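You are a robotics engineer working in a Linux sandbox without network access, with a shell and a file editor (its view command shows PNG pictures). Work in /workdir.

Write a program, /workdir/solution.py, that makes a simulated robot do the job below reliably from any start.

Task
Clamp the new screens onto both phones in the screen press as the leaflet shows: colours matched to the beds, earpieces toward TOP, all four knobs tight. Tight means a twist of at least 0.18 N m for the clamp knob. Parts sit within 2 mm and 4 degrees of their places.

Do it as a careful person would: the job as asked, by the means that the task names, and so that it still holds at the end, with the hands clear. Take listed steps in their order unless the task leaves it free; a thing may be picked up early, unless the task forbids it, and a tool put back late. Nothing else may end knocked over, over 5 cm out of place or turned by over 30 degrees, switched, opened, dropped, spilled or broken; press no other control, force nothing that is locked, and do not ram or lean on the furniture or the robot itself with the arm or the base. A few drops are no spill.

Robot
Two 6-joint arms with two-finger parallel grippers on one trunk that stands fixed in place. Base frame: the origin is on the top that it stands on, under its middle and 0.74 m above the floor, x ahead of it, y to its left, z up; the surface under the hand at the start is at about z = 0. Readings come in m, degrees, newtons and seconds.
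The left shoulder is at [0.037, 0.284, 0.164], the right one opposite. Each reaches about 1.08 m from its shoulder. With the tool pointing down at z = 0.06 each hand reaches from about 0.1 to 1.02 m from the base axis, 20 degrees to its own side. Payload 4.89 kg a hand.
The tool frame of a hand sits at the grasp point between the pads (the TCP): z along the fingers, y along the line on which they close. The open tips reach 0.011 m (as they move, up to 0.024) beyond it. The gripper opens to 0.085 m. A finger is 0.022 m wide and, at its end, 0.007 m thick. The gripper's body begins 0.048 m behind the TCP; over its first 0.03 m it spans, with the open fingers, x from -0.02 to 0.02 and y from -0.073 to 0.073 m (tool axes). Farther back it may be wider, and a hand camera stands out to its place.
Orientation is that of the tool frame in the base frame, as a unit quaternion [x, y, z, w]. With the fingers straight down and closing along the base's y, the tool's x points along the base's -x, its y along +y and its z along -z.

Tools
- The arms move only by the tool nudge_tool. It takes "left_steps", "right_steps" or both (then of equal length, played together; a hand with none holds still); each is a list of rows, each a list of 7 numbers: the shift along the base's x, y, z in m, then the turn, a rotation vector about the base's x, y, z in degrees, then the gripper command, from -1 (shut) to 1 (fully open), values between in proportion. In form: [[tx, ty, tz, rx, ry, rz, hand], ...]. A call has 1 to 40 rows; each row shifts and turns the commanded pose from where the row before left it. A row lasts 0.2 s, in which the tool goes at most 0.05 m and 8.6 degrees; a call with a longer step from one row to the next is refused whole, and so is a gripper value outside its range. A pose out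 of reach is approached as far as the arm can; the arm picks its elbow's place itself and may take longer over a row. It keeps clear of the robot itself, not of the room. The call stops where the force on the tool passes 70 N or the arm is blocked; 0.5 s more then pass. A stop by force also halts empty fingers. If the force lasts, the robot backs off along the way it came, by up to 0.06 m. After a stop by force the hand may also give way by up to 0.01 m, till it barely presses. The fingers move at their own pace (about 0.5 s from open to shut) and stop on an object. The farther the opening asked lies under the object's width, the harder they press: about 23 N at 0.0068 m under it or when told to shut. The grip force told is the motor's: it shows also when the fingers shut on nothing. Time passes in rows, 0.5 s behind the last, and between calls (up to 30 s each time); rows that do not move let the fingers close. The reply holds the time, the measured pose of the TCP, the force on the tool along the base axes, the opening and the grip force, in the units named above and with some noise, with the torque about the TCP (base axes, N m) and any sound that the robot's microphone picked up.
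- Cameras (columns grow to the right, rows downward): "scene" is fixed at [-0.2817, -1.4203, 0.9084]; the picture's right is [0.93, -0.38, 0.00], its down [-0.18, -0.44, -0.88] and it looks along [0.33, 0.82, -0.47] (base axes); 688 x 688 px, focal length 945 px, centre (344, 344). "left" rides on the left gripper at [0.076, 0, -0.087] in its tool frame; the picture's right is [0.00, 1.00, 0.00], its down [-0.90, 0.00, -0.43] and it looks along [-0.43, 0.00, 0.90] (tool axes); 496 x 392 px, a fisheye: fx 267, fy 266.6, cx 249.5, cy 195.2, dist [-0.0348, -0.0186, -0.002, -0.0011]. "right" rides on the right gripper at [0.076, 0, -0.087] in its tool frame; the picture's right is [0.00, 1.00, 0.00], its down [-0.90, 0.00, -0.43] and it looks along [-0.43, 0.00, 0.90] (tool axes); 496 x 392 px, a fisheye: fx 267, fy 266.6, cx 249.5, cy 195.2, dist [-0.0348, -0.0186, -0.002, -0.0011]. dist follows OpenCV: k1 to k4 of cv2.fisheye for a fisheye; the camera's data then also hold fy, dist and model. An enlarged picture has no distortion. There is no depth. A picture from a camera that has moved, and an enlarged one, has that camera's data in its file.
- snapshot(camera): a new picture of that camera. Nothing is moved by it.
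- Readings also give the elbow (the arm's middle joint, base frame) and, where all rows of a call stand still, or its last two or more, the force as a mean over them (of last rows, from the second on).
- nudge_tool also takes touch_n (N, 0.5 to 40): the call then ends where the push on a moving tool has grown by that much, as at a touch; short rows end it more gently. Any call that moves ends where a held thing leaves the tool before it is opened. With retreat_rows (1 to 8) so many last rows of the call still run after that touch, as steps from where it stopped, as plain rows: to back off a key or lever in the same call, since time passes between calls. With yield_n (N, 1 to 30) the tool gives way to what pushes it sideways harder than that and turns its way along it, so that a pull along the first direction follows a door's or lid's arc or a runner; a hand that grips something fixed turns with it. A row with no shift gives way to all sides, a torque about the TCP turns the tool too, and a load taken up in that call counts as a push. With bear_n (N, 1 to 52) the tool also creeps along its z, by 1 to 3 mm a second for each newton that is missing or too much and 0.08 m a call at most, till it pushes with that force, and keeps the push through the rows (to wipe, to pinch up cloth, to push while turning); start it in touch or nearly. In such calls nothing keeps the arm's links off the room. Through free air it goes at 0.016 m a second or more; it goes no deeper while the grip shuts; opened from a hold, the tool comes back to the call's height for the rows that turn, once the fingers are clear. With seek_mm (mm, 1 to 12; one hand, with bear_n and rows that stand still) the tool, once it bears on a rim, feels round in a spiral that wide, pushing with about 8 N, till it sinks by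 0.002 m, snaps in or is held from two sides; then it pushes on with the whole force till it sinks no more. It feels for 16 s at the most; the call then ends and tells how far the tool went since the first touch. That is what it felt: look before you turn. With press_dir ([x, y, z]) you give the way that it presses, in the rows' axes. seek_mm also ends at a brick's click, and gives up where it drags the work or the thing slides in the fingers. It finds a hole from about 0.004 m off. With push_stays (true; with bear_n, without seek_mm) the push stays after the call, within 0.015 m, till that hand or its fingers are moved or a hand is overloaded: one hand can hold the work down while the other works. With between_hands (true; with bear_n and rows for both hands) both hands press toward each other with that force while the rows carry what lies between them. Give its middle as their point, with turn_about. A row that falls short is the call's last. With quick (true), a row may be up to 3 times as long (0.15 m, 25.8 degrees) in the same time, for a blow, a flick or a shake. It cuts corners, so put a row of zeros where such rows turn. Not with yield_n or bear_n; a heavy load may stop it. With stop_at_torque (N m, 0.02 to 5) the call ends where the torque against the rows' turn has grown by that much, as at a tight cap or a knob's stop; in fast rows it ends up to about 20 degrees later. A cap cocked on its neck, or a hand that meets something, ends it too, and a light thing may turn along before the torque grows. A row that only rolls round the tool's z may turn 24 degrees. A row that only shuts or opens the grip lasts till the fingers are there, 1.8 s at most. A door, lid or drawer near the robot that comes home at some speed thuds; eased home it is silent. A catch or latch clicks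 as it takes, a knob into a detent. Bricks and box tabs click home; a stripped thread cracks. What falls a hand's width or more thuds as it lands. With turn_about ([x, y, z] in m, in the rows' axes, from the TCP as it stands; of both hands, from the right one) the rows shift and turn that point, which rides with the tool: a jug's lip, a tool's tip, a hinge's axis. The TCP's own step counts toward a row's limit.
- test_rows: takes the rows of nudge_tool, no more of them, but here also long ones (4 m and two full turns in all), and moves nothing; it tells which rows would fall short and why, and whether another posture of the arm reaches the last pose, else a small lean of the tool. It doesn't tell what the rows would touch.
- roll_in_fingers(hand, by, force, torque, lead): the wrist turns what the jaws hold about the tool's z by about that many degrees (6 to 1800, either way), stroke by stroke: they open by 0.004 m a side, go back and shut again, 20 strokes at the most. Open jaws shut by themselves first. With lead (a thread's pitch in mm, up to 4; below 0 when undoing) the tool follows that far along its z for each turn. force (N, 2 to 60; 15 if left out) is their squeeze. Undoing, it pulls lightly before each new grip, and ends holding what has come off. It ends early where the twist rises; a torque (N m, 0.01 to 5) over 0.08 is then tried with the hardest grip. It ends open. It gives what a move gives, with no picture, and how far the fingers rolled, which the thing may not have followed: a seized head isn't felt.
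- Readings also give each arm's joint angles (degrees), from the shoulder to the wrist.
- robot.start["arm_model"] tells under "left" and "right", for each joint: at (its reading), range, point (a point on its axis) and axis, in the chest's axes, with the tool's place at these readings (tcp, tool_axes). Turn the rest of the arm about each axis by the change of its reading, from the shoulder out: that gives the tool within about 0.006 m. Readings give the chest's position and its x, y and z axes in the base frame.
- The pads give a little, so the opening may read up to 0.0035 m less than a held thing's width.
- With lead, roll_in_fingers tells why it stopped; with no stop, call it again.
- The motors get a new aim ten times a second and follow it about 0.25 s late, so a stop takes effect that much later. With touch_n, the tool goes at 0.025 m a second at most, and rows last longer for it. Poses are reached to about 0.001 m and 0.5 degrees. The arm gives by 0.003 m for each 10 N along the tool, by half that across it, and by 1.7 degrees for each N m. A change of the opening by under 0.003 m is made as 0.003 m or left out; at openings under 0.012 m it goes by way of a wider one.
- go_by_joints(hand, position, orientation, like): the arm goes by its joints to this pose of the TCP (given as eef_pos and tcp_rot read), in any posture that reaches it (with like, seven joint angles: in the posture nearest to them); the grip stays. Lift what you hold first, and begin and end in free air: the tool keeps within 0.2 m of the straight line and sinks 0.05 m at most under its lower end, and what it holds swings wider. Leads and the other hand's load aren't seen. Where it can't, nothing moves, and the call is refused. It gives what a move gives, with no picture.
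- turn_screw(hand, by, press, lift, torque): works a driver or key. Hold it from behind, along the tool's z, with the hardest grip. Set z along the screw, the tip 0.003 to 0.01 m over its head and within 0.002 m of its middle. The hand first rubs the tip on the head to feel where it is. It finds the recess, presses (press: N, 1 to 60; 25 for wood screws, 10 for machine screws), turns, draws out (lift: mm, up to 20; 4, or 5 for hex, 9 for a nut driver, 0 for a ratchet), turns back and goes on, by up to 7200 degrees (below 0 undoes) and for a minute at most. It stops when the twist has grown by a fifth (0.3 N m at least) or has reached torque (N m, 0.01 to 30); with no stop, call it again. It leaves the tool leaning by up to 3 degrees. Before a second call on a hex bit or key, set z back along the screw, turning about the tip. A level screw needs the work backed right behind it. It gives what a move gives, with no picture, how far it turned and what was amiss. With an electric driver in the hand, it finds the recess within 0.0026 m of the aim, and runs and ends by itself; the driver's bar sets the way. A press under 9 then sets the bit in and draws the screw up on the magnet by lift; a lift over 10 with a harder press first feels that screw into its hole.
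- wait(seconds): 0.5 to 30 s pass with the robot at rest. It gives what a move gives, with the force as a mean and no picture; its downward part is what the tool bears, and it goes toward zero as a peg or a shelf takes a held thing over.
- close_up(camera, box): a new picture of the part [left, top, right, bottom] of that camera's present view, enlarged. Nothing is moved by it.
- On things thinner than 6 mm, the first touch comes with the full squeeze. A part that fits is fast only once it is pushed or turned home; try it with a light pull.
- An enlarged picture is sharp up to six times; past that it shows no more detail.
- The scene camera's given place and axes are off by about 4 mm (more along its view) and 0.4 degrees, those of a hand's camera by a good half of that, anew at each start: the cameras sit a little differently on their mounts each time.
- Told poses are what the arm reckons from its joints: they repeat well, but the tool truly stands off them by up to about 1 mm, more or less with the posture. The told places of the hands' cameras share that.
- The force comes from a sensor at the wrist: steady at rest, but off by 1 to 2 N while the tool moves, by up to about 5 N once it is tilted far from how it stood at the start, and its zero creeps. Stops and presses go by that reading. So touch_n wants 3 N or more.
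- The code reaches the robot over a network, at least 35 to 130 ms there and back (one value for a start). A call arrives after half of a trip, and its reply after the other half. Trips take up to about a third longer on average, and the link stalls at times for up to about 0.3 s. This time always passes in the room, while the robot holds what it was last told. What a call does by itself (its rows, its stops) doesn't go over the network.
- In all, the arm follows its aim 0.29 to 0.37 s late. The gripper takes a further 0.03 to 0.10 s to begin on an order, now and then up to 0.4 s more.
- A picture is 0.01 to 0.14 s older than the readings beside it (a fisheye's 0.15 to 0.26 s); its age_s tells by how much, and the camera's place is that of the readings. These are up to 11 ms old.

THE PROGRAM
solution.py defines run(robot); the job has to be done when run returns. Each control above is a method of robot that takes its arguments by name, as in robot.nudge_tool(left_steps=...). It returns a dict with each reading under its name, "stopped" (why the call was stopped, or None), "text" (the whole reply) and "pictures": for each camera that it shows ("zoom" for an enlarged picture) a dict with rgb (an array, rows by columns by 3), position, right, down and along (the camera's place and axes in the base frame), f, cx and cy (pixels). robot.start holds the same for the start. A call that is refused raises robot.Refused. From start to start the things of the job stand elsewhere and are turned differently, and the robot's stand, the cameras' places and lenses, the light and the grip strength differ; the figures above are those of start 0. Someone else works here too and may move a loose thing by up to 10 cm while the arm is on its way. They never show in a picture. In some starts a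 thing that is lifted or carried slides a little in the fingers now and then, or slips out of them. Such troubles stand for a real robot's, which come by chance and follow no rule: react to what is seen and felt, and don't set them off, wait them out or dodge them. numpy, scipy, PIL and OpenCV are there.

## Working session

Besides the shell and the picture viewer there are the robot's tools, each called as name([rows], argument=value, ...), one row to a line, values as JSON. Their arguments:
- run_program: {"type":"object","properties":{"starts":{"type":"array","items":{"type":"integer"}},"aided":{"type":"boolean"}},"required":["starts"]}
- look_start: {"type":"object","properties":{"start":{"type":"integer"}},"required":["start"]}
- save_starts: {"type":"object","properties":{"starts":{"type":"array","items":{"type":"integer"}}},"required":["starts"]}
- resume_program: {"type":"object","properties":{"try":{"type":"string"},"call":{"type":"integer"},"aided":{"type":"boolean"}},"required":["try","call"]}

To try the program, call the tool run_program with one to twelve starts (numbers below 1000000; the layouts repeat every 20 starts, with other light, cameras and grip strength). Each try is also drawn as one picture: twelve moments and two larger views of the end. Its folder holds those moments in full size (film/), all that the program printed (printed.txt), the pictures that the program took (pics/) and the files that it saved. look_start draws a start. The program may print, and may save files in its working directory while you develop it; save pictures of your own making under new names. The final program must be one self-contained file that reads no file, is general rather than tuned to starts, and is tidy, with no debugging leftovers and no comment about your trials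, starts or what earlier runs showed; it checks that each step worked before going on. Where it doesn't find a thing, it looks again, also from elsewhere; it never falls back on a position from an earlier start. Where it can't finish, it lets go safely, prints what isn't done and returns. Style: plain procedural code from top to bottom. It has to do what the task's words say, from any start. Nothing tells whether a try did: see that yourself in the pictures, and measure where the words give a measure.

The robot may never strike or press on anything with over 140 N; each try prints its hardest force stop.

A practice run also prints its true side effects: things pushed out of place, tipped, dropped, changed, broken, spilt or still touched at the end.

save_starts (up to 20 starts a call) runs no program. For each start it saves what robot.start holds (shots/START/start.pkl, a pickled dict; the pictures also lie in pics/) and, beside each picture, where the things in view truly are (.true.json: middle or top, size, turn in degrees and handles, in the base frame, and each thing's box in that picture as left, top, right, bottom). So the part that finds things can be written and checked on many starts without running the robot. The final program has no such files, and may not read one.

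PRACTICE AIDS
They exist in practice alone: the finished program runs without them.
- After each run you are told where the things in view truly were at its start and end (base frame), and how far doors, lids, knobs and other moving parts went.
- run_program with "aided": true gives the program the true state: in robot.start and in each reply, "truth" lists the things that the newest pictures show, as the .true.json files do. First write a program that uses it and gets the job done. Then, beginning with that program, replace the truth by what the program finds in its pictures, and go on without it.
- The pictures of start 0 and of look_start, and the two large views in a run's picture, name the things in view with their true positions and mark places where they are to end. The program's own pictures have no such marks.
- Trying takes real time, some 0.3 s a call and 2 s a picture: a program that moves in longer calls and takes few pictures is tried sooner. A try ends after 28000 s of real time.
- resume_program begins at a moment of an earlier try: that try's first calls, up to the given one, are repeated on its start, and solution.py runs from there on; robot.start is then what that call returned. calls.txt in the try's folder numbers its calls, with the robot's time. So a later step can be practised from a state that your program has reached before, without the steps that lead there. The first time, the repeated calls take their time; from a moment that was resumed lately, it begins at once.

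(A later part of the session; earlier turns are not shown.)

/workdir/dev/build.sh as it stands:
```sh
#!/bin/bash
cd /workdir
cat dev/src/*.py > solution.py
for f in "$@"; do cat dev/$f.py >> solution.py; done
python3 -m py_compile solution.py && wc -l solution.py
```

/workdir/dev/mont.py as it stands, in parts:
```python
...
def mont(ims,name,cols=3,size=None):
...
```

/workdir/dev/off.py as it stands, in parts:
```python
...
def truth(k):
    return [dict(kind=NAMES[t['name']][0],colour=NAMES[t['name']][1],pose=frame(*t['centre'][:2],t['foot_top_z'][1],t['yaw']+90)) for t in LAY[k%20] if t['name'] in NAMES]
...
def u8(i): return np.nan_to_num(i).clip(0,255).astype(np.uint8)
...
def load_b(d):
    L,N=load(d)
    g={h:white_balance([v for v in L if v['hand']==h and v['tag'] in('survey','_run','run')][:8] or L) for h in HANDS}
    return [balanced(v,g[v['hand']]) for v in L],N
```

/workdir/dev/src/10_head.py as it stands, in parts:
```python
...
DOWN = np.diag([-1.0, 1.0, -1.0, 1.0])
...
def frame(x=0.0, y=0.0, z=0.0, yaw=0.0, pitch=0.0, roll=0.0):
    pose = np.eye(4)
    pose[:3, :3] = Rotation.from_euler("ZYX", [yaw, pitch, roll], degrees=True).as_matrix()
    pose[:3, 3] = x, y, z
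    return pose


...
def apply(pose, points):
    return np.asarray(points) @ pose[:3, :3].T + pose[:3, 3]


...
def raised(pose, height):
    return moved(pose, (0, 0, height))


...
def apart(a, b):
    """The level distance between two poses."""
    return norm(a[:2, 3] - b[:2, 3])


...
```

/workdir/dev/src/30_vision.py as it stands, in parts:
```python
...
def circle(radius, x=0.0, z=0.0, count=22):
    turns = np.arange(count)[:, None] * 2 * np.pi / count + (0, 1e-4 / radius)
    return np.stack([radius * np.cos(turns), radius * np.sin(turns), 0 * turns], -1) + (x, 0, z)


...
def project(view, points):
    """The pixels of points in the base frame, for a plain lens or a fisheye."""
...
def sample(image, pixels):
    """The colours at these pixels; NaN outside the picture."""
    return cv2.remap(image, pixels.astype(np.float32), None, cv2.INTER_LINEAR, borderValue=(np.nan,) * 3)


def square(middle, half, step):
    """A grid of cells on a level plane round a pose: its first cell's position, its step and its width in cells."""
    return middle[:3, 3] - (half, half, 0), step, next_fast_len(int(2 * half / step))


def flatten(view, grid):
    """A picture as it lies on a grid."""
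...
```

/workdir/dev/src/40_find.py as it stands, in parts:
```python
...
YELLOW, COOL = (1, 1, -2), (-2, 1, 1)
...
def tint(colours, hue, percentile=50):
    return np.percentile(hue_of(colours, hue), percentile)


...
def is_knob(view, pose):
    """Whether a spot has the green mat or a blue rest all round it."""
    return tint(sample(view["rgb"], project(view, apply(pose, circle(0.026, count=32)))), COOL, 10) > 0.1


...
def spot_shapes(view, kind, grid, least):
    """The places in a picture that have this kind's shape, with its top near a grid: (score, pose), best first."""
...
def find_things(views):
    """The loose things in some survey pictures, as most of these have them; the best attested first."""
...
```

```bash
cd /workdir; sed -n 200,440p dev/src/60_job.py; cat dev/t4.py; cat dev/t8.py; cat dev/cont.sh dev/cont.tpl; cat dev/dbg.py
```

```text
def pick(robot, hand, thing, hold):
    """Grips a thing and lifts it. Tells whether the fingers got hold of it."""
    gripped, fetch = thing["pose"] @ hold, plan_fetch(hand, thing, hold)
    NOW["span"] = span(thing["kind"], inv(hold))
    if not (fetch and travel(robot, hand, fetch[0]) and in_reach(robot, hand, fetch) and grip(robot, hand, gripped)):
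        return False
    NOW["grip"] = inv(tool(hand)) @ thing["pose"]
    slide(robot, hand, lifted(thing, hold), 0.008)
    return True


def lower(robot, hand, kind, place):
    """Lowers a held thing till it touches. Tells whether it got down to its place."""
    seated = place @ inv(NOW["grip"])
    allowed = 0.012 if not on_press(place) else 0.003 if kind in SLABS else 0.004
    if not settle(robot, hand, raised(seated, 0.028)):
        return False
    slide(robot, hand, raised(NOW["aim"][hand], -0.031), 0.002, touch_n=4)
    if kind == "knob" and on_press(place) and holding(hand) and tool(hand)[2, 3] - seated[2, 3] > allowed:
        move(robot, hand, [NOW["aim"][hand]] * 6, bear_n=8, seek_mm=4, press_dir=[0, 0, -1])
    return holding(hand) and tool(hand)[2, 3] - seated[2, 3] < allowed


def put(robot, hand, thing, place):
    """Carries a held thing to a place and lets go of it once it is seated there. Tells whether it did."""
    kind, above = thing["kind"], hovering(thing["kind"], place)
    for x, y in [(0, 0)] * 3 + [(0.7, 0), (-0.7, 0), (0, 0.7), (0, -0.7)] * on_press(place):
        if not (holding(hand) and travel(robot, hand, above @ inv(NOW["grip"]), load_spheres(kind, NOW["grip"]))):
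            return False
        before, seen = NOW["grip"], measure_grip(robot, hand, thing)
        NOW["grip"] = before if seen is None else seen
        if not (close(before, NOW["grip"], 0.004, 4) and holding(hand)):
            continue
        if not can_seat(hand, kind, inv(NOW["grip"]), place, obstacles(), -0.002):
            return False
        if lower(robot, hand, kind, place @ small([x, y, 0, 0, 0, 0])):
            let_go(robot, hand)
            return True
        slide(robot, hand, above @ inv(NOW["grip"]), 0.008)
        if seen is None:
            break
    return False


def set_aside(robot, hand, thing):
    """Puts a held thing that won't go to its place down on the mat, level or else as it hangs.
    Gives the place where it should now be."""
    held = dict(thing, pose=tool(hand) @ NOW["grip"])
    for posture in (frame(), frame(0, 0, 0, 0, *angles(held["pose"])[1:])):
        for place in spare_places(held, posture):
            if not holding(hand):
                return tool(hand) @ NOW["grip"]
            if tilt(place @ inv(NOW["grip"]) @ DOWN) < MOST_LEAN and put(robot, hand, thing, place):
                return place
    raise RuntimeError(f"there is no room to put down a {thing['kind']}")


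def pushes(thing):
    """The ways to push a thing with shut fingers, as the tool's first and last pose: best
    down a steep slope, else lengthwise and toward the bare mat."""
    kind, (top, depth) = thing["kind"], upper_face(thing)
    length, width, thickness = SIZE[kind]
    way = bearing((next(iter(spare_places(thing, frame())), NOW["press"]) - top)[:, 3])
    edges = [top @ frame(yaw=turn) @ frame(-(width if turn % 180 else length) / 2)
             for turn in range(0, 360, 30 if kind == "knob" else 90)]
    edges.sort(key=lambda edge: edge[2, 0] + 0.17 * (kind != "knob") * abs(edge[:, 0] @ top[:, 1])
               - 0.02 * np.cos(np.radians(bearing(edge[:, 0]) - way)))
    for edge, y, turn in product(edges, (0, 0.009, -0.009), (90, 270, 0, 180)):
        behind = frame(*edge[:3, 3], bearing(edge[:, 0])) @ frame(0, y, finger_reach(0) - min(depth, thickness - 0.001))
        if keeps_off(np.array([[*moved(top, 0.03 * behind[:3, 0])[:3, 3], thickness / 2]]), obstacles(but=thing), 0):
            yield [behind @ frame(x, yaw=turn) @ DOWN for x in (-0.014, 0.025)]


def shove(robot, thing):
    """Pushes a thing that the fingers can't get round a little way along."""
    for (start, end), hand in product(pushes(thing), HANDS):
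        path = line(raised(start, 0.06), start, 0.01) + line(start, end, 0.005)
        if is_blocked(start) or not is_free(hand, path, hand_spheres(0), obstacles(thing, 0.005), 0):
            continue
        use(robot, hand)
        set_opening(robot, hand, 0)
        if travel(robot, hand, path[0]) and in_reach(robot, hand, path):
            if not (slide(robot, hand, start, 0.004, touch_n=5) and slide(robot, hand, end, 0.002, touch_n=12)):
                NOW["blocked"].append(start)
            slide(robot, hand, raised(NOW["aim"][hand], 0.06))
            return


def lies_at(thing, place):
    """Whether a thing lies in its place, well within what is allowed."""
    pose = thing["pose"]
    return (apart(pose, place) < 0.0015 and abs(pose[2, 3] - place[2, 3]) < max(0.0025, SIZE[thing["kind"]][2] / 2)
            and min(gap(pose, turned)[1] for turned in alike(thing["kind"], place)) < 2.5)


def forget(thing):
    NOW["loose"] = [other for other in NOW["loose"] if other is not thing]


def shift(robot, thing, goal):
    """One attempt to take a loose thing to its goal, a pose in the frame of the beds.
    Gives the thing as it was last seen, or None, and the spot where it should be."""
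    choice = plan_shift(robot, thing, goal)
    if not choice:
        shove(robot, thing)
        return None, thing["pose"]
    hand, hold, place = choice
    seen = sight(robot, hand, thing, thing["pose"] @ hold)
    forget(thing)
    if not (seen and close(seen["pose"], thing["pose"], 0.04, 20)):
        return seen, thing["pose"]
    if not pick(robot, hand, seen, hold):
        NOW["failed"].append((hand, seen["pose"] @ hold))
        return seen, seen["pose"]
    if not put(robot, hand, seen, place):
        NOW["failed"].append((hand, seen["pose"] @ hold))
        return None, set_aside(robot, hand, seen) if holding(hand) else tool(hand) @ NOW["grip"]
    if thing["kind"] == "knob" and on_press(place):
        return run_down(robot, goal) and dict(thing, pose=NOW["beds"][NOW["working"]] @ goal), place
    return sight(robot, hand, dict(thing, pose=place), tool(hand) @ frame(z=LIFT)), place


def bring(robot, part):
    """Takes a part to its goal. What isn't where it should be is looked for round there, then all over the table."""
    NOW["blocked"] = []
    for _ in range(24):
        place = NOW["beds"][NOW["working"]] @ part["goal"]
        thing = min(like(part, NOW["loose"]), key=lambda thing: apart(thing["pose"], place), default=None)
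        if thing is None:
            list_loose(survey(robot))
            if not like(part, NOW["loose"]):
                look_near(robot, part, place)
        elif lies_at(thing, place):
            forget(thing)
            NOW["placed"].append(dict(part, pose=place))
            return
        else:
            seen, spot = shift(robot, thing, part["goal"])
            forget(thing)
            if seen:
                NOW["loose"].append(seen)
            else:
                NOW["missed"].append(spot)
                look_near(robot, part, spot)
    raise RuntimeError(f"a {part['kind']} could not be brought to its place")


# ---------------------------------------------------------------- the knobs

def grip_knob(robot, goal):
    """Grips the knob on a stud from straight above. Gives the hand that holds it, or None."""
    NOW["span"] = SIZE["knob"][1]
    for hand in (NOW["working"], OTHER[NOW["working"]]):
        use(robot, hand)
        stud = frame(*(NOW["beds"][hand] @ goal)[:2, 3], KNOB_GRIP_Z + finger_reach(NOW["span"]))
        gripped = stud @ frame(yaw=to_polar(hand, stud @ DOWN)[0] + 80) @ DOWN
        if travel(robot, hand, raised(gripped, 0.04)):
            set_opening(robot, hand, NOW["span"] + PLAY)
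            if grip(robot, hand, gripped):
                return hand
    return None


def roll(robot, hand, angle, squeeze, torque):
    """Turns the gripped knob down its thread. Tells whether its twist rose to the torque first."""
    reply = note(robot.roll_in_fingers(hand=hand, by=angle, force=squeeze, torque=torque, lead=PITCH))
    NOW["aim"][hand], NOW["opening"][hand] = tool(hand), NOW[hand + "_grip_width"]
    return "twist" in (reply["stopped"] or "")


def run_down(robot, goal):
    """Screws a knob down to just above the bar, so that the bar stays level. Tells whether the knob is there."""
    hand = grip_knob(robot, goal)
    if hand:
        for _ in range(2):
            if roll(robot, hand, 900, 15, 0.08):
                break
        let_go(robot, hand)
    return bool(hand)


def tighten(robot, knobs):
    """Goes round the knobs, up to half a turn each, till each has stood the full twist in three rounds."""
    firm = [0] * len(knobs)
    for _, (number, knob) in product(range(20), enumerate(knobs)):
        if firm[number] < 3:
            hand = grip_knob(robot, knob["goal"])
            if hand:
                firm[number] += roll(robot, hand, 180, 60, TORQUE)
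                let_go(robot, hand)
    if min(firm) < 3:
        raise RuntimeError("a knob does not get tight")


# ---------------------------------------------------------------- the job

def list_parts():
    """The parts in the leaflet's order, each with its goal in the frame of the beds."""
    parts, top = [], 0.0
    for kind, (_, _, thickness) in SIZE.items():
        top += thickness + (THREAD if kind == "knob" else 0)
        for side, x in product((1, -1), (-STUD_X, STUD_X) if kind == "knob" else (0,)):
            colour = ("white" if side == NOW["white_side"] else "black") if kind in ("body", "screen") else None
            parts.append(dict(kind=kind, colour=colour, goal=frame(x, side * BED_Y, top)))
    return parts


def give_up(robot):
    """Sets down what the working hand holds, right where it is, and lifts the hand."""
    hand = NOW["working"]
    if hand and holding(hand):
        slide(robot, hand, raised(NOW["aim"][hand], 0.02 - tool(hand)[2, 3]), 0.004, touch_n=4)
        let_go(robot, hand)
    if hand:
        rise(robot, hand)


def run(robot):
    try:
        begin(robot)
        get_bearings(robot)
        parts = list_parts()
        for part in parts:
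            bring(robot, part)
        tighten(robot, parts[-4:])
        rise(robot, NOW["working"])
        print("Both screens are clamped and all four knobs are tight.")
    except (RuntimeError, robot.Refused) as reason:
        missing = [kind for kind in SIZE if sum(part["kind"] == kind for part in NOW["placed"]) < (4 if kind == "knob" else 2)]
        print(f"Not done: {reason}. The knobs are not tight. Still to be put in place: {', '.join(missing) or 'nothing'}.")
        give_up(robot)
from off import *
import off
from multiprocessing import Pool
KIND='bar'
def one(d):
    k=int(d.split('start')[1]); L,N=load_b(d); T=truth(k); t0=time.time()
    if k>=100: L=L[:next(i for i,v in enumerate(L) if v['tag']!='survey')]
    for v in L: v['aim']=frame(*(v['tool']@DOWN@frame(0.095))[:2,3])
    th=find_things(L); pr=find_beds(L); back,left,lf=find_room(*find_mat(L))
    NOW['press']=pr
    s=''; low={}
    for t in T:
        f=min(th,key=lambda f:apart(f['pose'],t['pose']))
        d_=apart(f['pose'],t['pose']); a=wrap(angles(f['pose'])[0]-angles(t['pose'])[0])
        if t['kind'] not in('body','screen'): a=(a+90)%180-90
        if t['kind']=='knob': a=0
        if d_>0.011 or abs(a)>3 or (f['kind'],f['colour'])!=(t['kind'],t['colour']) or 0: s+=f" [{t['kind']} {t['colour']} {t['pose'][:2,3]} d={d_*1000:.0f} a={a:.0f} {f['kind']} {f['colour']} v={f['votes']:.1f}]"
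        f['used']=1
        low[t['kind']]=min(low.get(t['kind'],99),round(float(f['votes']),1))
    lt=[t for t in LAY[k%20] if 'leaflet' in t['name']]
    lp=frame(*lt[0]['centre'][:2],0,lt[0]['yaw']+90)@frame(-0.0965) if lt else lf
    def onleaf(f):
        x,y=(inv(lp)@f['pose'])[:2,3]; return x>0 and abs(y)<0.21
    return f"{k} {time.time()-t0:.0f}s low {list(dict(sorted(low.items())).values())} {s} EXTRA "+' '.join(f"{f['kind']}({f['pose'][0,3]:.2f},{f['pose'][1,3]:.2f},v{f['votes']:.1f})" for f in th if 'used' not in f and not onleaf(f) and not on_press(f['pose']) and f['votes']>0.4)+f" | leaf {None if lf is None else np.round(show(inv(lp)@lf)[:4])} {back:.3f} {left:.3f}"
ds=sys.argv[1:] or sorted(glob.glob('runs/01[34]_start*'))+sorted(glob.glob('runs/019*'))
with Pool(2) as p:
    for r in p.imap(one,ds): print(r,flush=True)
from off import *
from multiprocessing import Pool
R=pickle.load(open('dev/rooms.pkl','rb'))
def use(robot,hand): NOW['working']=hand; NOW['aim'][hand]=stations(hand)[0]
import off; off.use=use; off.in_reach=lambda *a: True; off.set_opening=lambda *a: None
def one(k):
    b,back,left,lf=R[k]
    NOW.update(base={'left':np.array([.06,.42]),'right':np.array([.06,-.42])},aim={},working='left',placed=[],white_side=1,beds={h:b for h in HANDS},failed=[],press=raised(b,-BED_Z),leaflet=lf)
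    NOW['parked']={h:arm_spheres(h,stations(h)[-1]) for h in HANDS}
    use(None,'left'); NOW['room']=fixtures(back,left); NOW['loose']=truth(k); s='';t0=time.time()
    for part in list_parts():
        kind,colour,goal=part['kind'],part['colour'],part['goal']
        if not like(part,NOW['loose']): continue
        th=min([t for t in NOW['loose'] if (t['kind'],t['colour'])==(kind,colour)],key=lambda t:apart(t['pose'],b@goal))
        if kind=='knob': th['pose']=frame(*th['pose'][:3,3])
        c=choose_hold(None,th,{h:alike(kind,b@goal) for h in HANDS})
        if c is None: s+=f" {kind}:NONE{th['pose'][:2,3]}"
        else:
            a=angles(c[1]@DOWN); s+=' '+c[0][0]+('' if abs(a[1])<1 and (kind=='knob' or abs(c[1][0,3])<0.005) else f"({kind} {a[1]:.0f} {c[1][0,3]*1000:.0f})")
        NOW['loose']=[t for t in NOW['loose'] if t is not th]; NOW['placed'].append(dict(th,pose=b@goal))
    return f'{k} {s} {time.time()-t0:.0f}s'
with Pool(2) as p:
    for r in p.imap(one,list(map(int,sys.argv[1:])) or range(20)): print(r,flush=True)
#!/bin/bash
# cont.sh run count [state]
cd /workdir; sed -e "s/RUN/$1/; s/COUNT/$2/; s/STATE/${3:-None}/g" dev/cont.tpl > dev/cont.py; dev/build.sh dbg cont; tail -1 runs/$1/calls.txt

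def _run(robot):
    N = _pickle.load(open('/workdir/runs/RUN/log.pkl', 'rb'))[1]
    NOW.update({k: v for k, v in N.items() if not k.startswith('_')})
    if STATE: NOW.update({k: v for k, v in N['_states'][STATE].items() if not k.startswith('_')})
    note(robot.start)
    NOW.update(aim={h: tool(h) for h in HANDS}, opening={h: min(.085, NOW[h + '_grip_width']) for h in HANDS}, failed=[], blocked=[])
    NOW["working"] = min(HANDS, key=lambda h: tool(h)[2, 3])
    parts = list_parts()
    for part in parts[len(NOW['placed']):][:COUNT]:
        try: bring(robot, part)
        except RuntimeError as e: print(e)


# ---- development hooks
import pickle as _pickle, time as _time, traceback as _tb, warnings as _w; _w.simplefilter("ignore")
_LOG = []; _F = open('dbg.txt', 'w'); _T0 = _time.process_time()
def _show(p):
    if p is None: return None
    return '[' + ' '.join(f'{v:.1f}' for v in [*(p[:3, 3] * 1000), *angles(p)]) + ']'
def _say(*a):
    print(f"{NOW.get('_clock', 0):6.1f} #{NOW.get('_calls', 0)}", *a, file=_F, flush=True)
def _wrap(name, after):
    f = globals()[name]
    def g(*a, **k):
        r = f(*a, **k); after(r, *a, **k); return r
    globals()[name] = g
class _Robot:
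    def __init__(s, r): s.r = r; s.start = r.start; s.Refused = r.Refused
    def __getattr__(s, n):
        def g(**k):
            r = getattr(s.r, n)(**k)
            NOW['_calls'] = NOW.get('_calls', 0) + 1
            if 'clock' in r: NOW['_clock'] = r['clock']
            if 'truth' in r: NOW['_truth'] = r['truth']
            if n == 'test_rows':
                NOW['_tests'] = NOW.get('_tests', 0) + 1
                if 'every row is in reach' not in r['text']: _say('   test:', r['text'][:170].replace('\n', ' | '))
            elif n in ('nudge_tool', 'roll_in_fingers', 'wait'):
                extra = [''.join(l + '\n' for l in r['text'].split('chest axes')[-1].split('\n')[1:] if not l.startswith('head pan'))]
                o = {a: b for a, b in k.items() if 'steps' not in a}
                if (extra and extra[0].strip()) or o:
                    h = 'left' if 'left_steps' in k or k.get('hand') == 'left' else 'right'
                    _say('   ', n, o, r[h + '_eef_pos'], r[h + '_grip_width'], r[h + '_ft_force'], (extra or [''])[0].replace('\n', ' | ').replace("the force on the tool changed by as much as was asked; the commanded pose now lies on the row's line, as far along as the tool got", 'touch')[:300])
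            return r
        return g
def _looked(v, robot, hand, points):
    _LOG.append(dict(v, rgb=cv2.imencode('.jpg', v['rgb'].astype(np.uint8), [1, 95])[1].tobytes(), hand=hand, tool=tool(hand), points=points, tag=[f.name for f in _tb.extract_stack()[:-2] if f.name not in ('look_at', '<listcomp>')][-1], truth=NOW.get('_truth')))
_wrap('look', _looked)
_wrap('adjust', lambda r, *a: NOW.setdefault('_shares', []).append((int(r[1] - r[2]), round(float(r[1] / (r[1] + r[2])), 2))))
def _sh():
    s = NOW.pop('_shares', [])
    return s and (s[0], max(s))
_wrap('sight', lambda r, robot, hand, thing, g: _say(f' sight v{len(_LOG)-1}', r and (_show(r['pose']), 'rel', _show(inv(thing['pose']) @ r['pose'])), _sh()))
_wrap('measure_grip', lambda r, *a: _say(f' grip v{len(_LOG)-1}', 'UNSEEN' if r is None else _show(inv(NOW['grip']) @ r), _sh()))
_wrap('plan_shift', lambda r, robot, thing, *a: _say('CHOOSE', thing['kind'], thing['colour'], _show(thing['pose']), r and (r[0], _show(r[1] @ DOWN), _show(r[2])), 'cpu', round(_time.process_time() - _T0)))
_wrap('travel', lambda r, robot, hand, goal, *a: r or _say(' travel failed', hand, _show(goal @ DOWN), 'at', _show(tool(hand) @ DOWN)))
_wrap('settle', lambda r, robot, hand, goal: r or _say(' settle failed', _show(inv(goal) @ tool(hand))))
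_wrap('pick', lambda r, robot, hand, *a: _say(' pick', r, NOW[hand + '_grip_width']))
_wrap('lower', lambda r, robot, hand, kind, place: _say(' lower', r, ((tool(hand) @ NOW['grip'] - place)[:3, 3] * 1000).round(1), round(gap(tool(hand) @ NOW['grip'], place)[1], 2)))
_wrap('put', lambda r, robot, hand, *a: r or _say(' PUT FAILED', holding(hand), _show(tool(hand) @ NOW['grip'])))
_wrap('bring', lambda r, *a: _say('DONE'))
_wrap('find_near', lambda r, views, part, spot: _say(f'NEAR v{len(_LOG)-1}', len(views), part['kind'], _show(spot), '->', r and _show(r['pose']), len(NOW.get('_shares', [])), _sh()))
_wrap('list_loose', lambda r, *a: _say(f'LOOSE v{len(_LOG)-1}', ' '.join(f"{t['kind']}({t['pose'][0,3]:.3f},{t['pose'][1,3]:.3f},v{t.get('votes', 0):.1f})" for t in NOW['loose'])))
_wrap('find_room', lambda r, *a: _say('ROOM', round(r[0], 3), round(r[1], 3), _show(r[2])))
_wrap('calibrate', lambda r, robot, hand, rough: _say(f'CALIB v{len(_LOG)-1}', hand, r, _show(NOW['beds'].get(hand)), _show(NOW['correction'][hand]), NOW.get('white_side'), _sh()))
import copy as _copy
_STATES = {}
_br = bring
def bring(robot, part):
    _STATES[NOW.get('_calls', 0)] = _copy.deepcopy({k: v for k, v in NOW.items() if k not in ('lens', 'mat', '_truth')})
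    _br(robot, part)
_run = run
def run(robot):
    try:
        _run(_Robot(robot))
    finally:
        _say('END tests', NOW.get('_tests'), 'cpu', round(_time.process_time() - _T0))
        _pickle.dump((_LOG, dict(NOW, _states=_STATES)), open('log.pkl', 'wb'))
_wrap('shove', lambda r, robot, thing: _say(' SHOVE', _show(tool(NOW['working']) @ DOWN)))
```

```bash
cd /workdir; sed -i "s/failed=\[\],press=/failed=[],blocked=[],press=/" dev/t8.py; dev/build.sh; (time timeout 550 python3 dev/t4.py) 2>&1 | cut -c1-260
```

```text
1392 solution.py
20 6s low [4.1, 5.7, 1.8, 6.7, 5.9, 3.5]  EXTRA  | leaf [12.  9.  0.  0.] 0.754 0.746
21 6s low [1.5, 4.7, 2.5, 6.5, 6.2, 3.4]  EXTRA  | leaf [8. 8. 0. 0.] 0.750 0.750
22 6s low [2.1, 7.4, 2.7, 9.3, 5.9, 3.2]  EXTRA  | leaf [6. 7. 0. 1.] 0.750 0.646
23 6s low [2.1, 2.0, 5.2, 8.7, 6.3, 2.3]  EXTRA  | leaf [5. 3. 0. 0.] 0.650 0.594
24 6s low [2.7, 5.0, 4.5, 7.2, 5.7, 3.9]  EXTRA screen(0.35,-0.73,v0.9) plate(0.24,-0.17,v0.5) | leaf [4. 3. 0. 1.] 0.698 0.702
25 7s low [3.1, 4.2, 2.4, 7.3, 5.7, 3.5]  EXTRA screen(0.34,-0.73,v0.6) plate(0.75,0.34,v0.5) | leaf [ 7.  4.  0. -0.] 0.702 0.698
26 7s low [1.7, 4.6, 2.0, 6.4, 5.4, 3.6]  EXTRA plate(0.27,-0.13,v0.5) | leaf [8. 6. 0. 0.] 0.754 0.750
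27 7s low [3.5, 4.3, 2.8, 8.8, 5.7, 3.3]  EXTRA knob(0.15,-0.33,v8.0) | leaf [10. -2.  0. -1.] 0.754 0.650
28 7s low [2.3, 5.8, 1.9, 7.2, 6.1, 4.5]  EXTRA  | leaf [0. 0. 0. 0.] 0.754 0.758
29 6s low [4.2, 5.8, 5.7, 9.8, 6.6, 1.6]  EXTRA body(0.19,0.13,v0.4) | leaf [3. 0. 0. 0.] 0.698 0.594
30 5s low [0.8, 3.9, 3.0, 7.3, 5.0, 4.2]  EXTRA knob(0.50,-0.21,v0.5) | leaf [7. 5. 0. 0.] 0.742 0.738
31 6s low [0.8, 4.5, 3.0, 6.5, 4.6, 2.9]  EXTRA  | leaf [6. 4. 0. 0.] 0.746 0.742
32 5s low [1.4, 3.8, 0.6, 8.5, 5.3, 2.1]  EXTRA  | leaf [ 3.  8.  0. -0.] 0.598 0.642
33 5s low [1.0, 4.3, 4.0, 7.1, 4.2, 4.1]  EXTRA  | leaf [ 9.  5.  0. -0.] 0.750 0.738
34 5s low [2.1, 6.5, 3.0, 7.3, 5.1, 3.9]  [knob None [0.487 0.038] d=111 a=0 pad None v=8.5] EXTRA  | leaf [6. 2. 0. 0.] 0.746 0.742
35 5s low [0.4, 6.3, 2.0, 6.5, 4.7, 2.8]  EXTRA  | leaf [8. 2. 0. 0.] 0.746 0.746
36 5s low [2.2, 5.2, 1.0, 6.7, 4.3, 2.9]  EXTRA  | leaf [ 7.  3.  0. -0.] 0.750 0.746
37 6s low [2.4, 5.6, 2.0, 6.1, 4.6, 3.0]  EXTRA  | leaf [9. 6. 0. 0.] 0.746 0.738
38 5s low [0.9, 6.2, 5.0, 8.8, 5.6, 3.7]  EXTRA  | leaf [ 7.  2.  0. -0.] 0.698 0.690
39 7s low [1.0, 3.2, 3.0, 6.3, 3.2, 1.9]  EXTRA knob(0.46,0.46,v0.6) knob(0.43,0.30,v0.5) | leaf [6. 3. 0. 1.] 0.742 0.546
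101 6s low [1.2, 5.7, 4.0, 6.5, 4.6, 2.0]  EXTRA  | leaf [7. 0. 0. 0.] 0.746 0.750
103 7s low [1.5, 2.5, 5.0, 6.8, 2.9, 1.0]  EXTRA  | leaf [5. 7. 0. 0.] 0.650 0.594
106 6s low [1.6, 6.1, 3.0, 7.0, 4.8, 2.9]  EXTRA  | leaf [8. 2. 0. 1.] 0.746 0.742
112 5s low [1.3, 3.4, 0.9, 8.6, 5.2, 1.9]  EXTRA  | leaf [ 7.  8.  0. -0.] 0.606 0.646

real	1m22.537s
user	2m32.920s
sys	0m5.774s
```

```bash
cd /workdir; cat dev/off.py; cat > dev/t40.py <<'E'
from off import *
for k in (34,27):
    d=glob.glob(f'runs/01[34]_start{k}')[0]
    L,N=load_b(d); T=truth(k)
    for v in L: v['aim']=frame(*(v['tool']@DOWN@frame(0.095))[:2,3])
    print(k,len(L),[np.round(t['pose'][:3,3],3) for t in T if t['kind']=='knob'])
    print([(np.round(t['pose'][:2,3],3),round(t['votes'],1)) for t in find_things(L) if t['kind']=='knob'])
    if k==34:
        ims=[]
        for v in L:
            g=square(frame(0.487,0.038,0.014),0.1,0.001)
            im=flatten(v,g)
            if np.isfinite(im).mean()>0.5: ims.append(u8(np.nan_to_num(im)))
        mont(ims,'t40',6,1200)
E
python3 dev/t40.py
```

```text
import pickle,sys,glob,time,numpy as np,cv2
sys.path.insert(0,'/workdir/dev'); from mont import mont
np.set_printoptions(precision=3,suppress=True,linewidth=200)
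for f in sorted(glob.glob('/workdir/dev/src/*.py')): exec(compile(open(f).read(),f,'exec'))
LAY=pickle.load(open('/workdir/dev/layouts.pkl','rb'))
NAMES={'white phone body':('body','white'),'black phone body':('body','black'),'white phone screen':('screen','white'),'black phone screen':('screen','black'),'rubber pad':('pad',None),'pressure plate':('plate',None),'clamp bar':('bar',None),'clamp knob':('knob',None)}
def truth(k):
    return [dict(kind=NAMES[t['name']][0],colour=NAMES[t['name']][1],pose=frame(*t['centre'][:2],t['foot_top_z'][1],t['yaw']+90)) for t in LAY[k%20] if t['name'] in NAMES]
def load(d):
    L,N=pickle.load(open(d+'/log.pkl','rb'))
    for v in L:
        if isinstance(v['rgb'],bytes): v['rgb']=cv2.imdecode(np.frombuffer(v['rgb'],np.uint8),1)
        v['rgb']=v['rgb'].astype(np.float32)
    return L,N
def show(p): return (p[:3,3]*1000).round(2).tolist()+angles(p).round(2).tolist()
def u8(i): return np.nan_to_num(i).clip(0,255).astype(np.uint8)
def draw(im,v,pose,edges,c=(255,0,255)):
    for p in project(v,apply(pose,edges[:,0])):
        if abs(p).max()<2000: cv2.circle(im,(int(round(p[0])),int(round(p[1]))),1,c,-1)
    return im

def load_b(d):
    L,N=load(d)
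    g={h:white_balance([v for v in L if v['hand']==h and v['tag'] in('survey','_run','run')][:8] or L) for h in HANDS}
    return [balanced(v,g[v['hand']]) for v in L],N
34 16 [array([0.444, 0.597, 0.021]), array([0.346, 0.562, 0.021]), array([ 0.41 , -0.363,  0.021]), array([0.487, 0.038, 0.021])]
[(array([ 0.405, -0.361]), np.float64(5.0)), (array([0.342, 0.558]), np.float64(4.0)), (array([0.444, 0.593]), np.float64(3.0))]
27 18 [array([0.398, 0.544, 0.021]), array([0.232, 0.397, 0.021]), array([ 0.346, -0.368,  0.021])]
[(array([ 0.154, -0.326]), np.float64(8.0)), (array([0.24 , 0.395]), np.float64(8.0)), (array([ 0.34 , -0.371]), np.float64(8.0)), (array([0.4  , 0.537]), np.float64(2.8))]
```

View /workdir/pics/t40.png

```text
read_image /workdir/pics/t40.png failed: ret.returncode=1, ret.stderr=b'convert: the picture is 7200x2400 pixels; each side may be at most 4096\n'
```

```bash
cd /workdir; cat dev/mont.py; sed -i "s/mont(ims,'t40',6,1200)/mont(ims,'t40',6,200)/" dev/t40.py; python3 dev/t40.py >/dev/null
```

```text
import cv2,numpy as np
def mont(ims,name,cols=3,size=None):
    if size: ims=[cv2.resize(i,(size,int(size*i.shape[0]/i.shape[1])),interpolation=cv2.INTER_AREA) for i in ims]
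    ims=[cv2.cvtColor(i,cv2.COLOR_GRAY2RGB) if i.ndim==2 else i for i in ims]
    H=max(i.shape[0] for i in ims); W=max(i.shape[1] for i in ims)
    rows=(len(ims)+cols-1)//cols
    o=np.zeros((rows*H,cols*W,3),np.uint8)
    for k,i in enumerate(ims): o[k//cols*H:k//cols*H+i.shape[0],k%cols*W:k%cols*W+i.shape[1]]=i
    cv2.imwrite('/workdir/pics/'+name+'.png',o[...,::-1])
```

View /workdir/pics/t40.png

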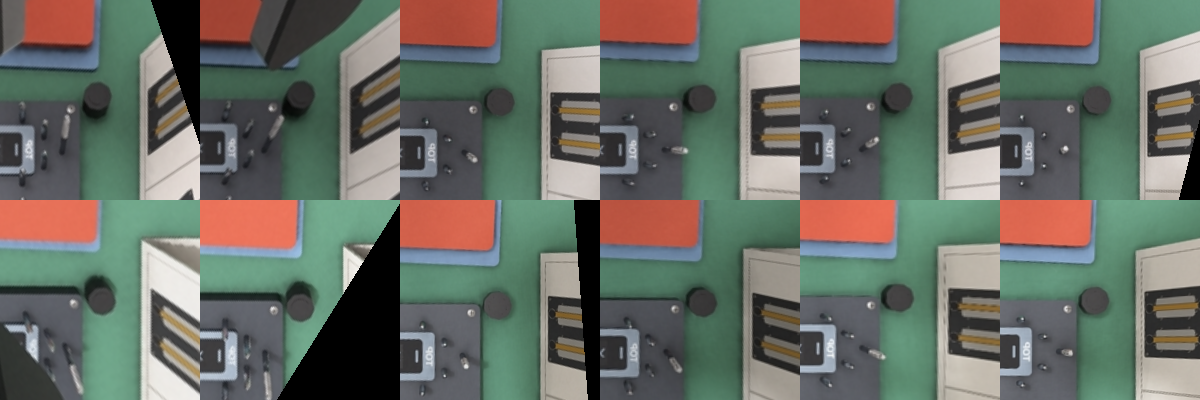

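```bash
cd /workdir; cat > dev/t41.py <<'E'
from off import *
k=34
d=glob.glob(f'runs/01[34]_start{k}')[0]
L,N=load_b(d)
for v in L:
    v['aim']=frame(*(v['tool']@DOWN@frame(0.095))[:2,3])
    pl=[(s,p) for s,p in spot_shapes(v,'knob',square(raised(v['aim'],0.014),0.36,0.003),0.3) if apart(p,frame(.487,.038))<0.02]
    for s,p in pl:
        c=sample(v['rgb'], project(v, apply(p, circle(0.026, count=32))))
        print(round(s,2),p[:2,3],[round(tint(c,COOL,q),2) for q in (10,15,20,25,30,40)])
E
python3 dev/t41.py; grep -n "def is_knob" -A4 dev/src_v1/*.py | head; grep -n "knob" dev/src_v1/40_find.py | head -20
```

```text
1.0 [0.48  0.039] [np.float64(0.02), np.float64(0.06), np.float64(0.15), np.float64(0.16), np.float64(0.16), np.float64(0.17)]
1.0 [0.483 0.037] [np.float64(-0.01), np.float64(0.05), np.float64(0.15), np.float64(0.17), np.float64(0.17), np.float64(0.17)]
1.0 [0.483 0.04 ] [np.float64(-0.0), np.float64(0.03), np.float64(0.13), np.float64(0.16), np.float64(0.17), np.float64(0.17)]
1.0 [0.484 0.039] [np.float64(0.03), np.float64(0.09), np.float64(0.17), np.float64(0.17), np.float64(0.17), np.float64(0.17)]
1.0 [0.484 0.042] [np.float64(0.01), np.float64(0.07), np.float64(0.13), np.float64(0.17), np.float64(0.17), np.float64(0.17)]
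1.0 [0.486 0.037] [np.float64(0.05), np.float64(0.1), np.float64(0.17), np.float64(0.17), np.float64(0.17), np.float64(0.17)]
1.0 [0.481 0.038] [np.float64(0.02), np.float64(0.05), np.float64(0.15), np.float64(0.16), np.float64(0.17), np.float64(0.17)]
1.0 [0.484 0.038] [np.float64(0.02), np.float64(0.1), np.float64(0.16), np.float64(0.17), np.float64(0.17), np.float64(0.17)]
0.93 [0.482 0.037] [np.float64(0.02), np.float64(0.12), np.float64(0.16), np.float64(0.17), np.float64(0.17), np.float64(0.17)]
0.98 [0.484 0.035] [np.float64(0.04), np.float64(0.08), np.float64(0.14), np.float64(0.18), np.float64(0.18), np.float64(0.18)]
0.99 [0.488 0.043] [np.float64(0.04), np.float64(0.09), np.float64(0.16), np.float64(0.17), np.float64(0.17), np.float64(0.18)]
1.0 [0.482 0.043] [np.float64(0.03), np.float64(0.08), np.float64(0.17), np.float64(0.18), np.float64(0.18), np.float64(0.19)]
1.0 [0.485 0.043] [np.float64(0.04), np.float64(0.12), np.float64(0.18), np.float64(0.18), np.float64(0.18), np.float64(0.19)]
0.98 [0.488 0.038] [np.float64(0.06), np.float64(0.12), np.float64(0.18), np.float64(0.18), np.float64(0.18), np.float64(0.19)]
0.98 [0.488 0.041] [np.float64(0.03), np.float64(0.12), np.float64(0.18), np.float64(0.18), np.float64(0.18), np.float64(0.19)]
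0.98 [0.491 0.041] [np.float64(0.07), np.float64(0.17), np.float64(0.18), np.float64(0.18), np.float64(0.18), np.float64(0.19)]
1.0 [0.483 0.036] [np.float64(0.05), np.float64(0.11), np.float64(0.18), np.float64(0.18), np.float64(0.18), np.float64(0.18)]
1.0 [0.481 0.038] [np.float64(0.06), np.float64(0.14), np.float64(0.18), np.float64(0.18), np.float64(0.18), np.float64(0.18)]
1.0 [0.481 0.041] [np.float64(0.03), np.float64(0.11), np.float64(0.18), np.float64(0.18), np.float64(0.18), np.float64(0.18)]
45:def identify_knob(view, pose):
50:        return dict(kind="knob", colour=None, pose=pose)
56:    return {"knob": identify_knob, "bar": identify_bar}.get(kind, identify_slab)(view, pose)
61:    if kind == "knob":
94:        for kind, top, step in (("pad", 0.016, 0.003), ("bar", 0.01, 0.003), ("knob", 0.02, 0.002)):
```

```bash
cd /workdir; cat dev/sub.py; python3 - <<'E'
import sys; sys.path.insert(0,'dev')
s=open('dev/src/40_find.py').read()
s=s.replace('''"""Whether a spot has the green mat or a blue rest all round it."""
    return tint(sample(view["rgb"], project(view, apply(pose, circle(0.026, count=32)))), COOL, 10) > 0.1''','''"""Whether a spot has the green mat or a blue rest most of the way round it."""
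    return tint(sample(view["rgb"], project(view, apply(pose, circle(0.026, count=32)))), COOL, 25) > 0.1''')
open('dev/src/40_find.py','w').write(s)
E
(time timeout 550 python3 dev/t4.py) 2>&1 | cut -c1-300
```

```text
def sub(p,*pairs):
    p='/workdir/dev/src/'+p; s=open(p).read()
    for a,b in zip(pairs[::2],pairs[1::2]):
        assert s.count(a)==1,(p,a,s.count(a))
        s=s.replace(a,b)
    open(p,'w').write(s)
def part(p,a,b):
    s=open('/workdir/dev/src/'+p).read(); i=s.index(a); return s[i:s.index(b,i)]
20 6s low [4.1, 5.7, 1.8, 6.7, 5.9, 3.5]  EXTRA knob(0.46,-0.40,v2.8) knob(0.49,0.25,v2.4) knob(0.47,-0.48,v2.1) knob(0.32,-0.48,v2.1) knob(0.19,-0.48,v2.0) knob(0.26,-0.47,v2.0) knob(0.58,-0.47,v1.9) knob(0.42,-0.48,v1.9) knob(0.52,-0.48,v1.9) knob(0.65,-0.47,v1.7) knob(0.37,-0.48,v1.6) knob(0.28,-
21 6s low [1.5, 4.7, 2.5, 6.5, 6.2, 3.4]  EXTRA knob(0.27,0.48,v3.0) knob(0.48,-0.39,v2.2) knob(0.34,-0.48,v1.9) knob(0.60,-0.28,v1.8) knob(0.25,-0.48,v1.8) knob(0.46,-0.47,v1.6) knob(0.19,0.62,v1.4) knob(0.51,-0.48,v1.6) knob(0.29,-0.48,v1.6) knob(0.21,-0.48,v1.5) knob(0.39,-0.48,v1.5) knob(0.59,-0
22 6s low [2.1, 7.4, 2.7, 9.3, 5.9, 3.2]  EXTRA knob(0.52,-0.26,v4.6) knob(0.33,0.39,v4.2) knob(0.47,0.44,v3.7) knob(0.69,-0.29,v1.6) knob(0.28,-0.57,v0.7) knob(0.16,-0.57,v0.6) knob(0.33,-0.58,v0.6) knob(0.24,-0.58,v0.5) knob(0.37,-0.57,v0.4) knob(0.21,-0.58,v0.4) knob(0.41,-0.58,v0.4) | leaf [6. 7
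23 7s low [2.1, 2.0, 5.2, 8.7, 6.3, 2.3]  EXTRA knob(0.45,0.28,v4.9) knob(0.50,0.44,v3.6) knob(0.13,-0.26,v1.4) knob(0.28,-0.54,v0.9) knob(0.19,-0.62,v0.6) | leaf [5. 3. 0. 0.] 0.650 0.594
24 6s low [2.7, 5.0, 4.5, 7.2, 5.7, 3.9]  EXTRA knob(0.49,0.38,v4.0) knob(0.12,-0.30,v3.6) knob(0.48,0.55,v1.8) knob(0.53,-0.52,v1.3) knob(0.42,-0.52,v1.2) screen(0.35,-0.73,v0.9) knob(0.36,-0.52,v1.0) knob(0.56,-0.52,v1.0) knob(0.14,-0.52,v1.0) knob(0.49,-0.52,v1.0) knob(0.28,-0.52,v0.9) knob(0.45,
25 7s low [3.1, 4.2, 2.4, 7.3, 5.7, 3.5]  EXTRA knob(0.50,-0.32,v3.6) knob(0.30,0.44,v2.9) knob(0.47,0.46,v2.7) knob(0.44,-0.48,v2.7) knob(0.58,-0.52,v0.7) knob(0.29,-0.14,v0.6) knob(0.39,-0.52,v0.7) knob(0.51,-0.52,v0.7) screen(0.34,-0.73,v0.6) plate(0.75,0.34,v0.5) knob(0.45,-0.52,v0.6) knob(0.20,
26 7s low [1.7, 4.6, 2.0, 6.4, 5.4, 3.6]  EXTRA knob(0.46,-0.25,v2.2) knob(0.49,-0.47,v2.2) knob(0.29,-0.48,v2.2) knob(0.23,-0.47,v2.1) knob(0.53,-0.47,v1.9) knob(0.60,-0.47,v1.8) knob(0.20,-0.47,v1.6) knob(0.45,-0.48,v1.6) knob(0.11,0.51,v1.4) knob(0.27,0.51,v1.4) knob(0.35,-0.47,v1.5) knob(0.56,-0
27 7s low [3.5, 4.3, 2.8, 8.8, 5.7, 3.3]  EXTRA knob(0.15,-0.33,v8.0) knob(0.54,0.42,v3.0) knob(0.55,-0.41,v2.8) knob(0.37,0.42,v2.8) knob(0.41,-0.32,v1.0) knob(0.41,-0.57,v0.8) knob(0.47,-0.58,v0.6) knob(0.32,-0.58,v0.6) knob(0.54,-0.57,v0.5) knob(0.17,-0.58,v0.6) knob(0.50,-0.58,v0.4) knob(0.27,-0
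28 7s low [2.3, 5.8, 1.9, 7.2, 6.1, 4.5]  EXTRA knob(0.42,-0.31,v4.1) knob(0.39,0.51,v2.6) knob(0.56,0.48,v2.3) knob(0.36,-0.47,v2.0) knob(0.30,-0.48,v1.6) knob(0.26,-0.47,v1.5) knob(0.18,-0.47,v1.5) knob(0.41,-0.47,v1.4) knob(0.22,-0.48,v1.5) knob(0.33,-0.47,v1.3) knob(0.49,-0.48,v1.3) knob(0.61,-0
29 7s low [4.2, 5.8, 5.7, 9.8, 6.6, 1.6]  EXTRA knob(0.32,-0.38,v3.7) knob(0.36,0.36,v3.2) knob(0.21,0.37,v2.0) knob(0.15,-0.38,v1.8) knob(0.54,-0.62,v0.6) knob(0.40,-0.62,v0.6) knob(0.27,-0.62,v0.6) body(0.19,0.13,v0.4) knob(0.19,-0.62,v0.4) knob(0.30,-0.62,v0.4) knob(0.49,-0.62,v0.4) knob(0.45,-0.
30 6s low [0.8, 3.9, 3.0, 7.3, 5.0, 4.2]  EXTRA knob(0.49,-0.20,v1.6) knob(0.22,0.57,v1.5) knob(0.54,-0.36,v1.3) knob(0.32,-0.48,v0.9) knob(0.40,-0.48,v0.9) knob(0.36,-0.48,v0.9) knob(0.21,-0.48,v0.8) knob(0.28,-0.46,v0.8) knob(0.46,-0.47,v0.8) knob(0.17,-0.47,v0.8) knob(0.51,-0.22,v0.7) knob(0.25,-
31 6s low [0.8, 4.5, 3.0, 6.5, 4.6, 2.9]  EXTRA knob(0.33,0.52,v2.5) knob(0.44,-0.31,v2.5) knob(0.58,-0.39,v1.5) knob(0.30,-0.47,v1.2) knob(0.41,-0.47,v1.2) knob(0.21,-0.47,v1.0) knob(0.54,-0.47,v1.0) knob(0.44,-0.47,v1.0) knob(0.35,-0.47,v1.0) knob(0.25,-0.47,v1.0) knob(0.18,-0.47,v0.9) knob(0.38,-
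32 6s low [1.4, 3.8, 0.6, 8.5, 5.3, 2.1]  EXTRA knob(0.30,0.45,v1.5) knob(0.22,0.59,v1.4) | leaf [ 3.  8.  0. -0.] 0.598 0.642
33 7s low [1.0, 4.3, 4.0, 7.1, 4.2, 4.1]  EXTRA knob(0.61,-0.28,v3.3) knob(0.46,-0.21,v2.7) knob(0.61,0.44,v2.0) knob(0.19,-0.47,v1.3) knob(0.28,-0.47,v1.3) knob(0.40,-0.48,v1.2) knob(0.45,-0.47,v1.1) knob(0.35,-0.47,v1.1) knob(0.31,-0.47,v1.0) knob(0.24,-0.48,v1.0) knob(0.55,-0.47,v0.9) knob(0.48,-
34 7s low [2.1, 6.5, 3.0, 7.3, 5.1, 3.9]  EXTRA knob(0.40,0.48,v2.4) knob(0.56,0.47,v1.6) knob(0.26,-0.26,v1.2) knob(0.37,-0.47,v1.4) knob(0.32,-0.07,v1.1) knob(0.33,-0.47,v1.2) knob(0.30,-0.47,v1.1) knob(0.36,-0.38,v0.8) knob(0.44,-0.47,v1.0) knob(0.50,-0.47,v1.0) knob(0.26,-0.47,v1.0) knob(0.41,-0
35 7s low [0.4, 6.3, 2.0, 6.5, 4.7, 2.8]  EXTRA knob(0.40,0.60,v1.6) knob(0.39,-0.28,v1.4) knob(0.37,-0.47,v1.3) knob(0.43,-0.47,v1.2) knob(0.55,-0.47,v1.0) knob(0.46,-0.47,v0.9) knob(0.24,-0.47,v0.9) knob(0.29,-0.47,v0.8) knob(0.33,-0.47,v0.9) knob(0.19,-0.48,v0.9) knob(0.55,0.65,v0.5) knob(0.50,-0
36 5s low [2.2, 5.2, 1.0, 6.7, 4.3, 2.9]  EXTRA knob(0.48,-0.21,v3.1) knob(0.33,0.51,v3.1) knob(0.49,0.51,v1.6) knob(0.35,-0.28,v1.2) knob(0.39,-0.48,v1.4) knob(0.36,-0.48,v1.4) knob(0.30,-0.48,v1.2) knob(0.44,-0.47,v1.2) knob(0.24,-0.48,v1.0) knob(0.27,-0.47,v1.0) knob(0.47,-0.48,v0.9) knob(0.20,-0
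37 6s low [2.4, 5.6, 2.0, 6.1, 4.6, 3.0]  EXTRA knob(0.28,0.52,v3.2) knob(0.45,0.51,v2.0) knob(0.34,-0.47,v1.4) knob(0.41,-0.47,v1.2) knob(0.31,-0.47,v1.1) knob(0.48,-0.47,v1.1) knob(0.44,-0.47,v1.0) knob(0.23,-0.47,v1.0) knob(0.28,-0.48,v1.0) knob(0.23,-0.26,v0.6) knob(0.18,-0.48,v0.8) knob(0.50,-0
38 6s low [0.9, 6.2, 5.0, 8.8, 5.6, 3.7]  EXTRA knob(0.49,-0.25,v4.0) knob(0.41,0.56,v1.5) knob(0.34,-0.25,v1.5) knob(0.27,0.64,v1.0) knob(0.35,-0.52,v1.1) knob(0.31,-0.52,v0.9) knob(0.45,-0.52,v0.9) knob(0.28,-0.52,v0.9) knob(0.38,-0.53,v0.8) knob(0.25,-0.09,v0.6) knob(0.51,-0.52,v0.7) knob(0.42,-0
39 5s low [1.0, 3.2, 3.0, 6.3, 3.2, 1.9]  EXTRA knob(0.42,0.29,v4.4) knob(0.46,0.46,v1.8) knob(0.43,0.33,v0.9) knob(0.47,-0.61,v0.8) knob(0.46,-0.46,v0.6) knob(0.43,-0.66,v0.4) | leaf [6. 3. 0. 1.] 0.742 0.546
101 6s low [1.2, 5.7, 4.0, 6.5, 4.6, 2.0]  EXTRA knob(0.59,-0.29,v2.8) knob(0.28,0.48,v2.6) knob(0.47,-0.40,v1.7) knob(0.21,0.62,v1.1) knob(0.29,-0.47,v1.2) knob(0.40,-0.47,v1.2) knob(0.36,-0.47,v1.0) knob(0.33,-0.47,v1.0) knob(0.22,-0.47,v1.0) knob(0.17,-0.47,v1.0) knob(0.46,-0.47,v0.9) knob(0.26,-
103 6s low [1.5, 2.5, 5.0, 6.8, 2.9, 1.0]  EXTRA knob(0.45,0.28,v3.2) knob(0.51,0.44,v2.6) knob(0.28,-0.36,v1.0) knob(0.29,-0.62,v0.4) | leaf [5. 7. 0. 0.] 0.650 0.594
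106 5s low [1.6, 6.1, 3.0, 7.0, 4.8, 2.9]  EXTRA knob(0.26,0.52,v2.5) knob(0.46,-0.25,v2.0) knob(0.34,-0.48,v1.6) knob(0.39,-0.47,v1.6) knob(0.31,-0.48,v1.3) knob(0.43,-0.47,v1.1) knob(0.26,-0.48,v1.0) knob(0.47,-0.47,v1.0) knob(0.54,-0.47,v0.8) knob(0.17,-0.48,v0.8) knob(0.21,-0.47,v0.7) knob(0.50,
112 5s low [1.3, 3.4, 0.9, 8.6, 5.2, 1.9]  EXTRA knob(0.22,0.60,v1.7) knob(0.30,0.45,v1.5) knob(0.09,-0.24,v1.2) knob(0.15,-0.48,v0.4) knob(0.34,-0.57,v0.4) knob(0.28,-0.57,v0.4) | leaf [ 7.  8.  0. -0.] 0.606 0.646

real	1m23.910s
user	2m37.279s
sys	0m5.656s
```

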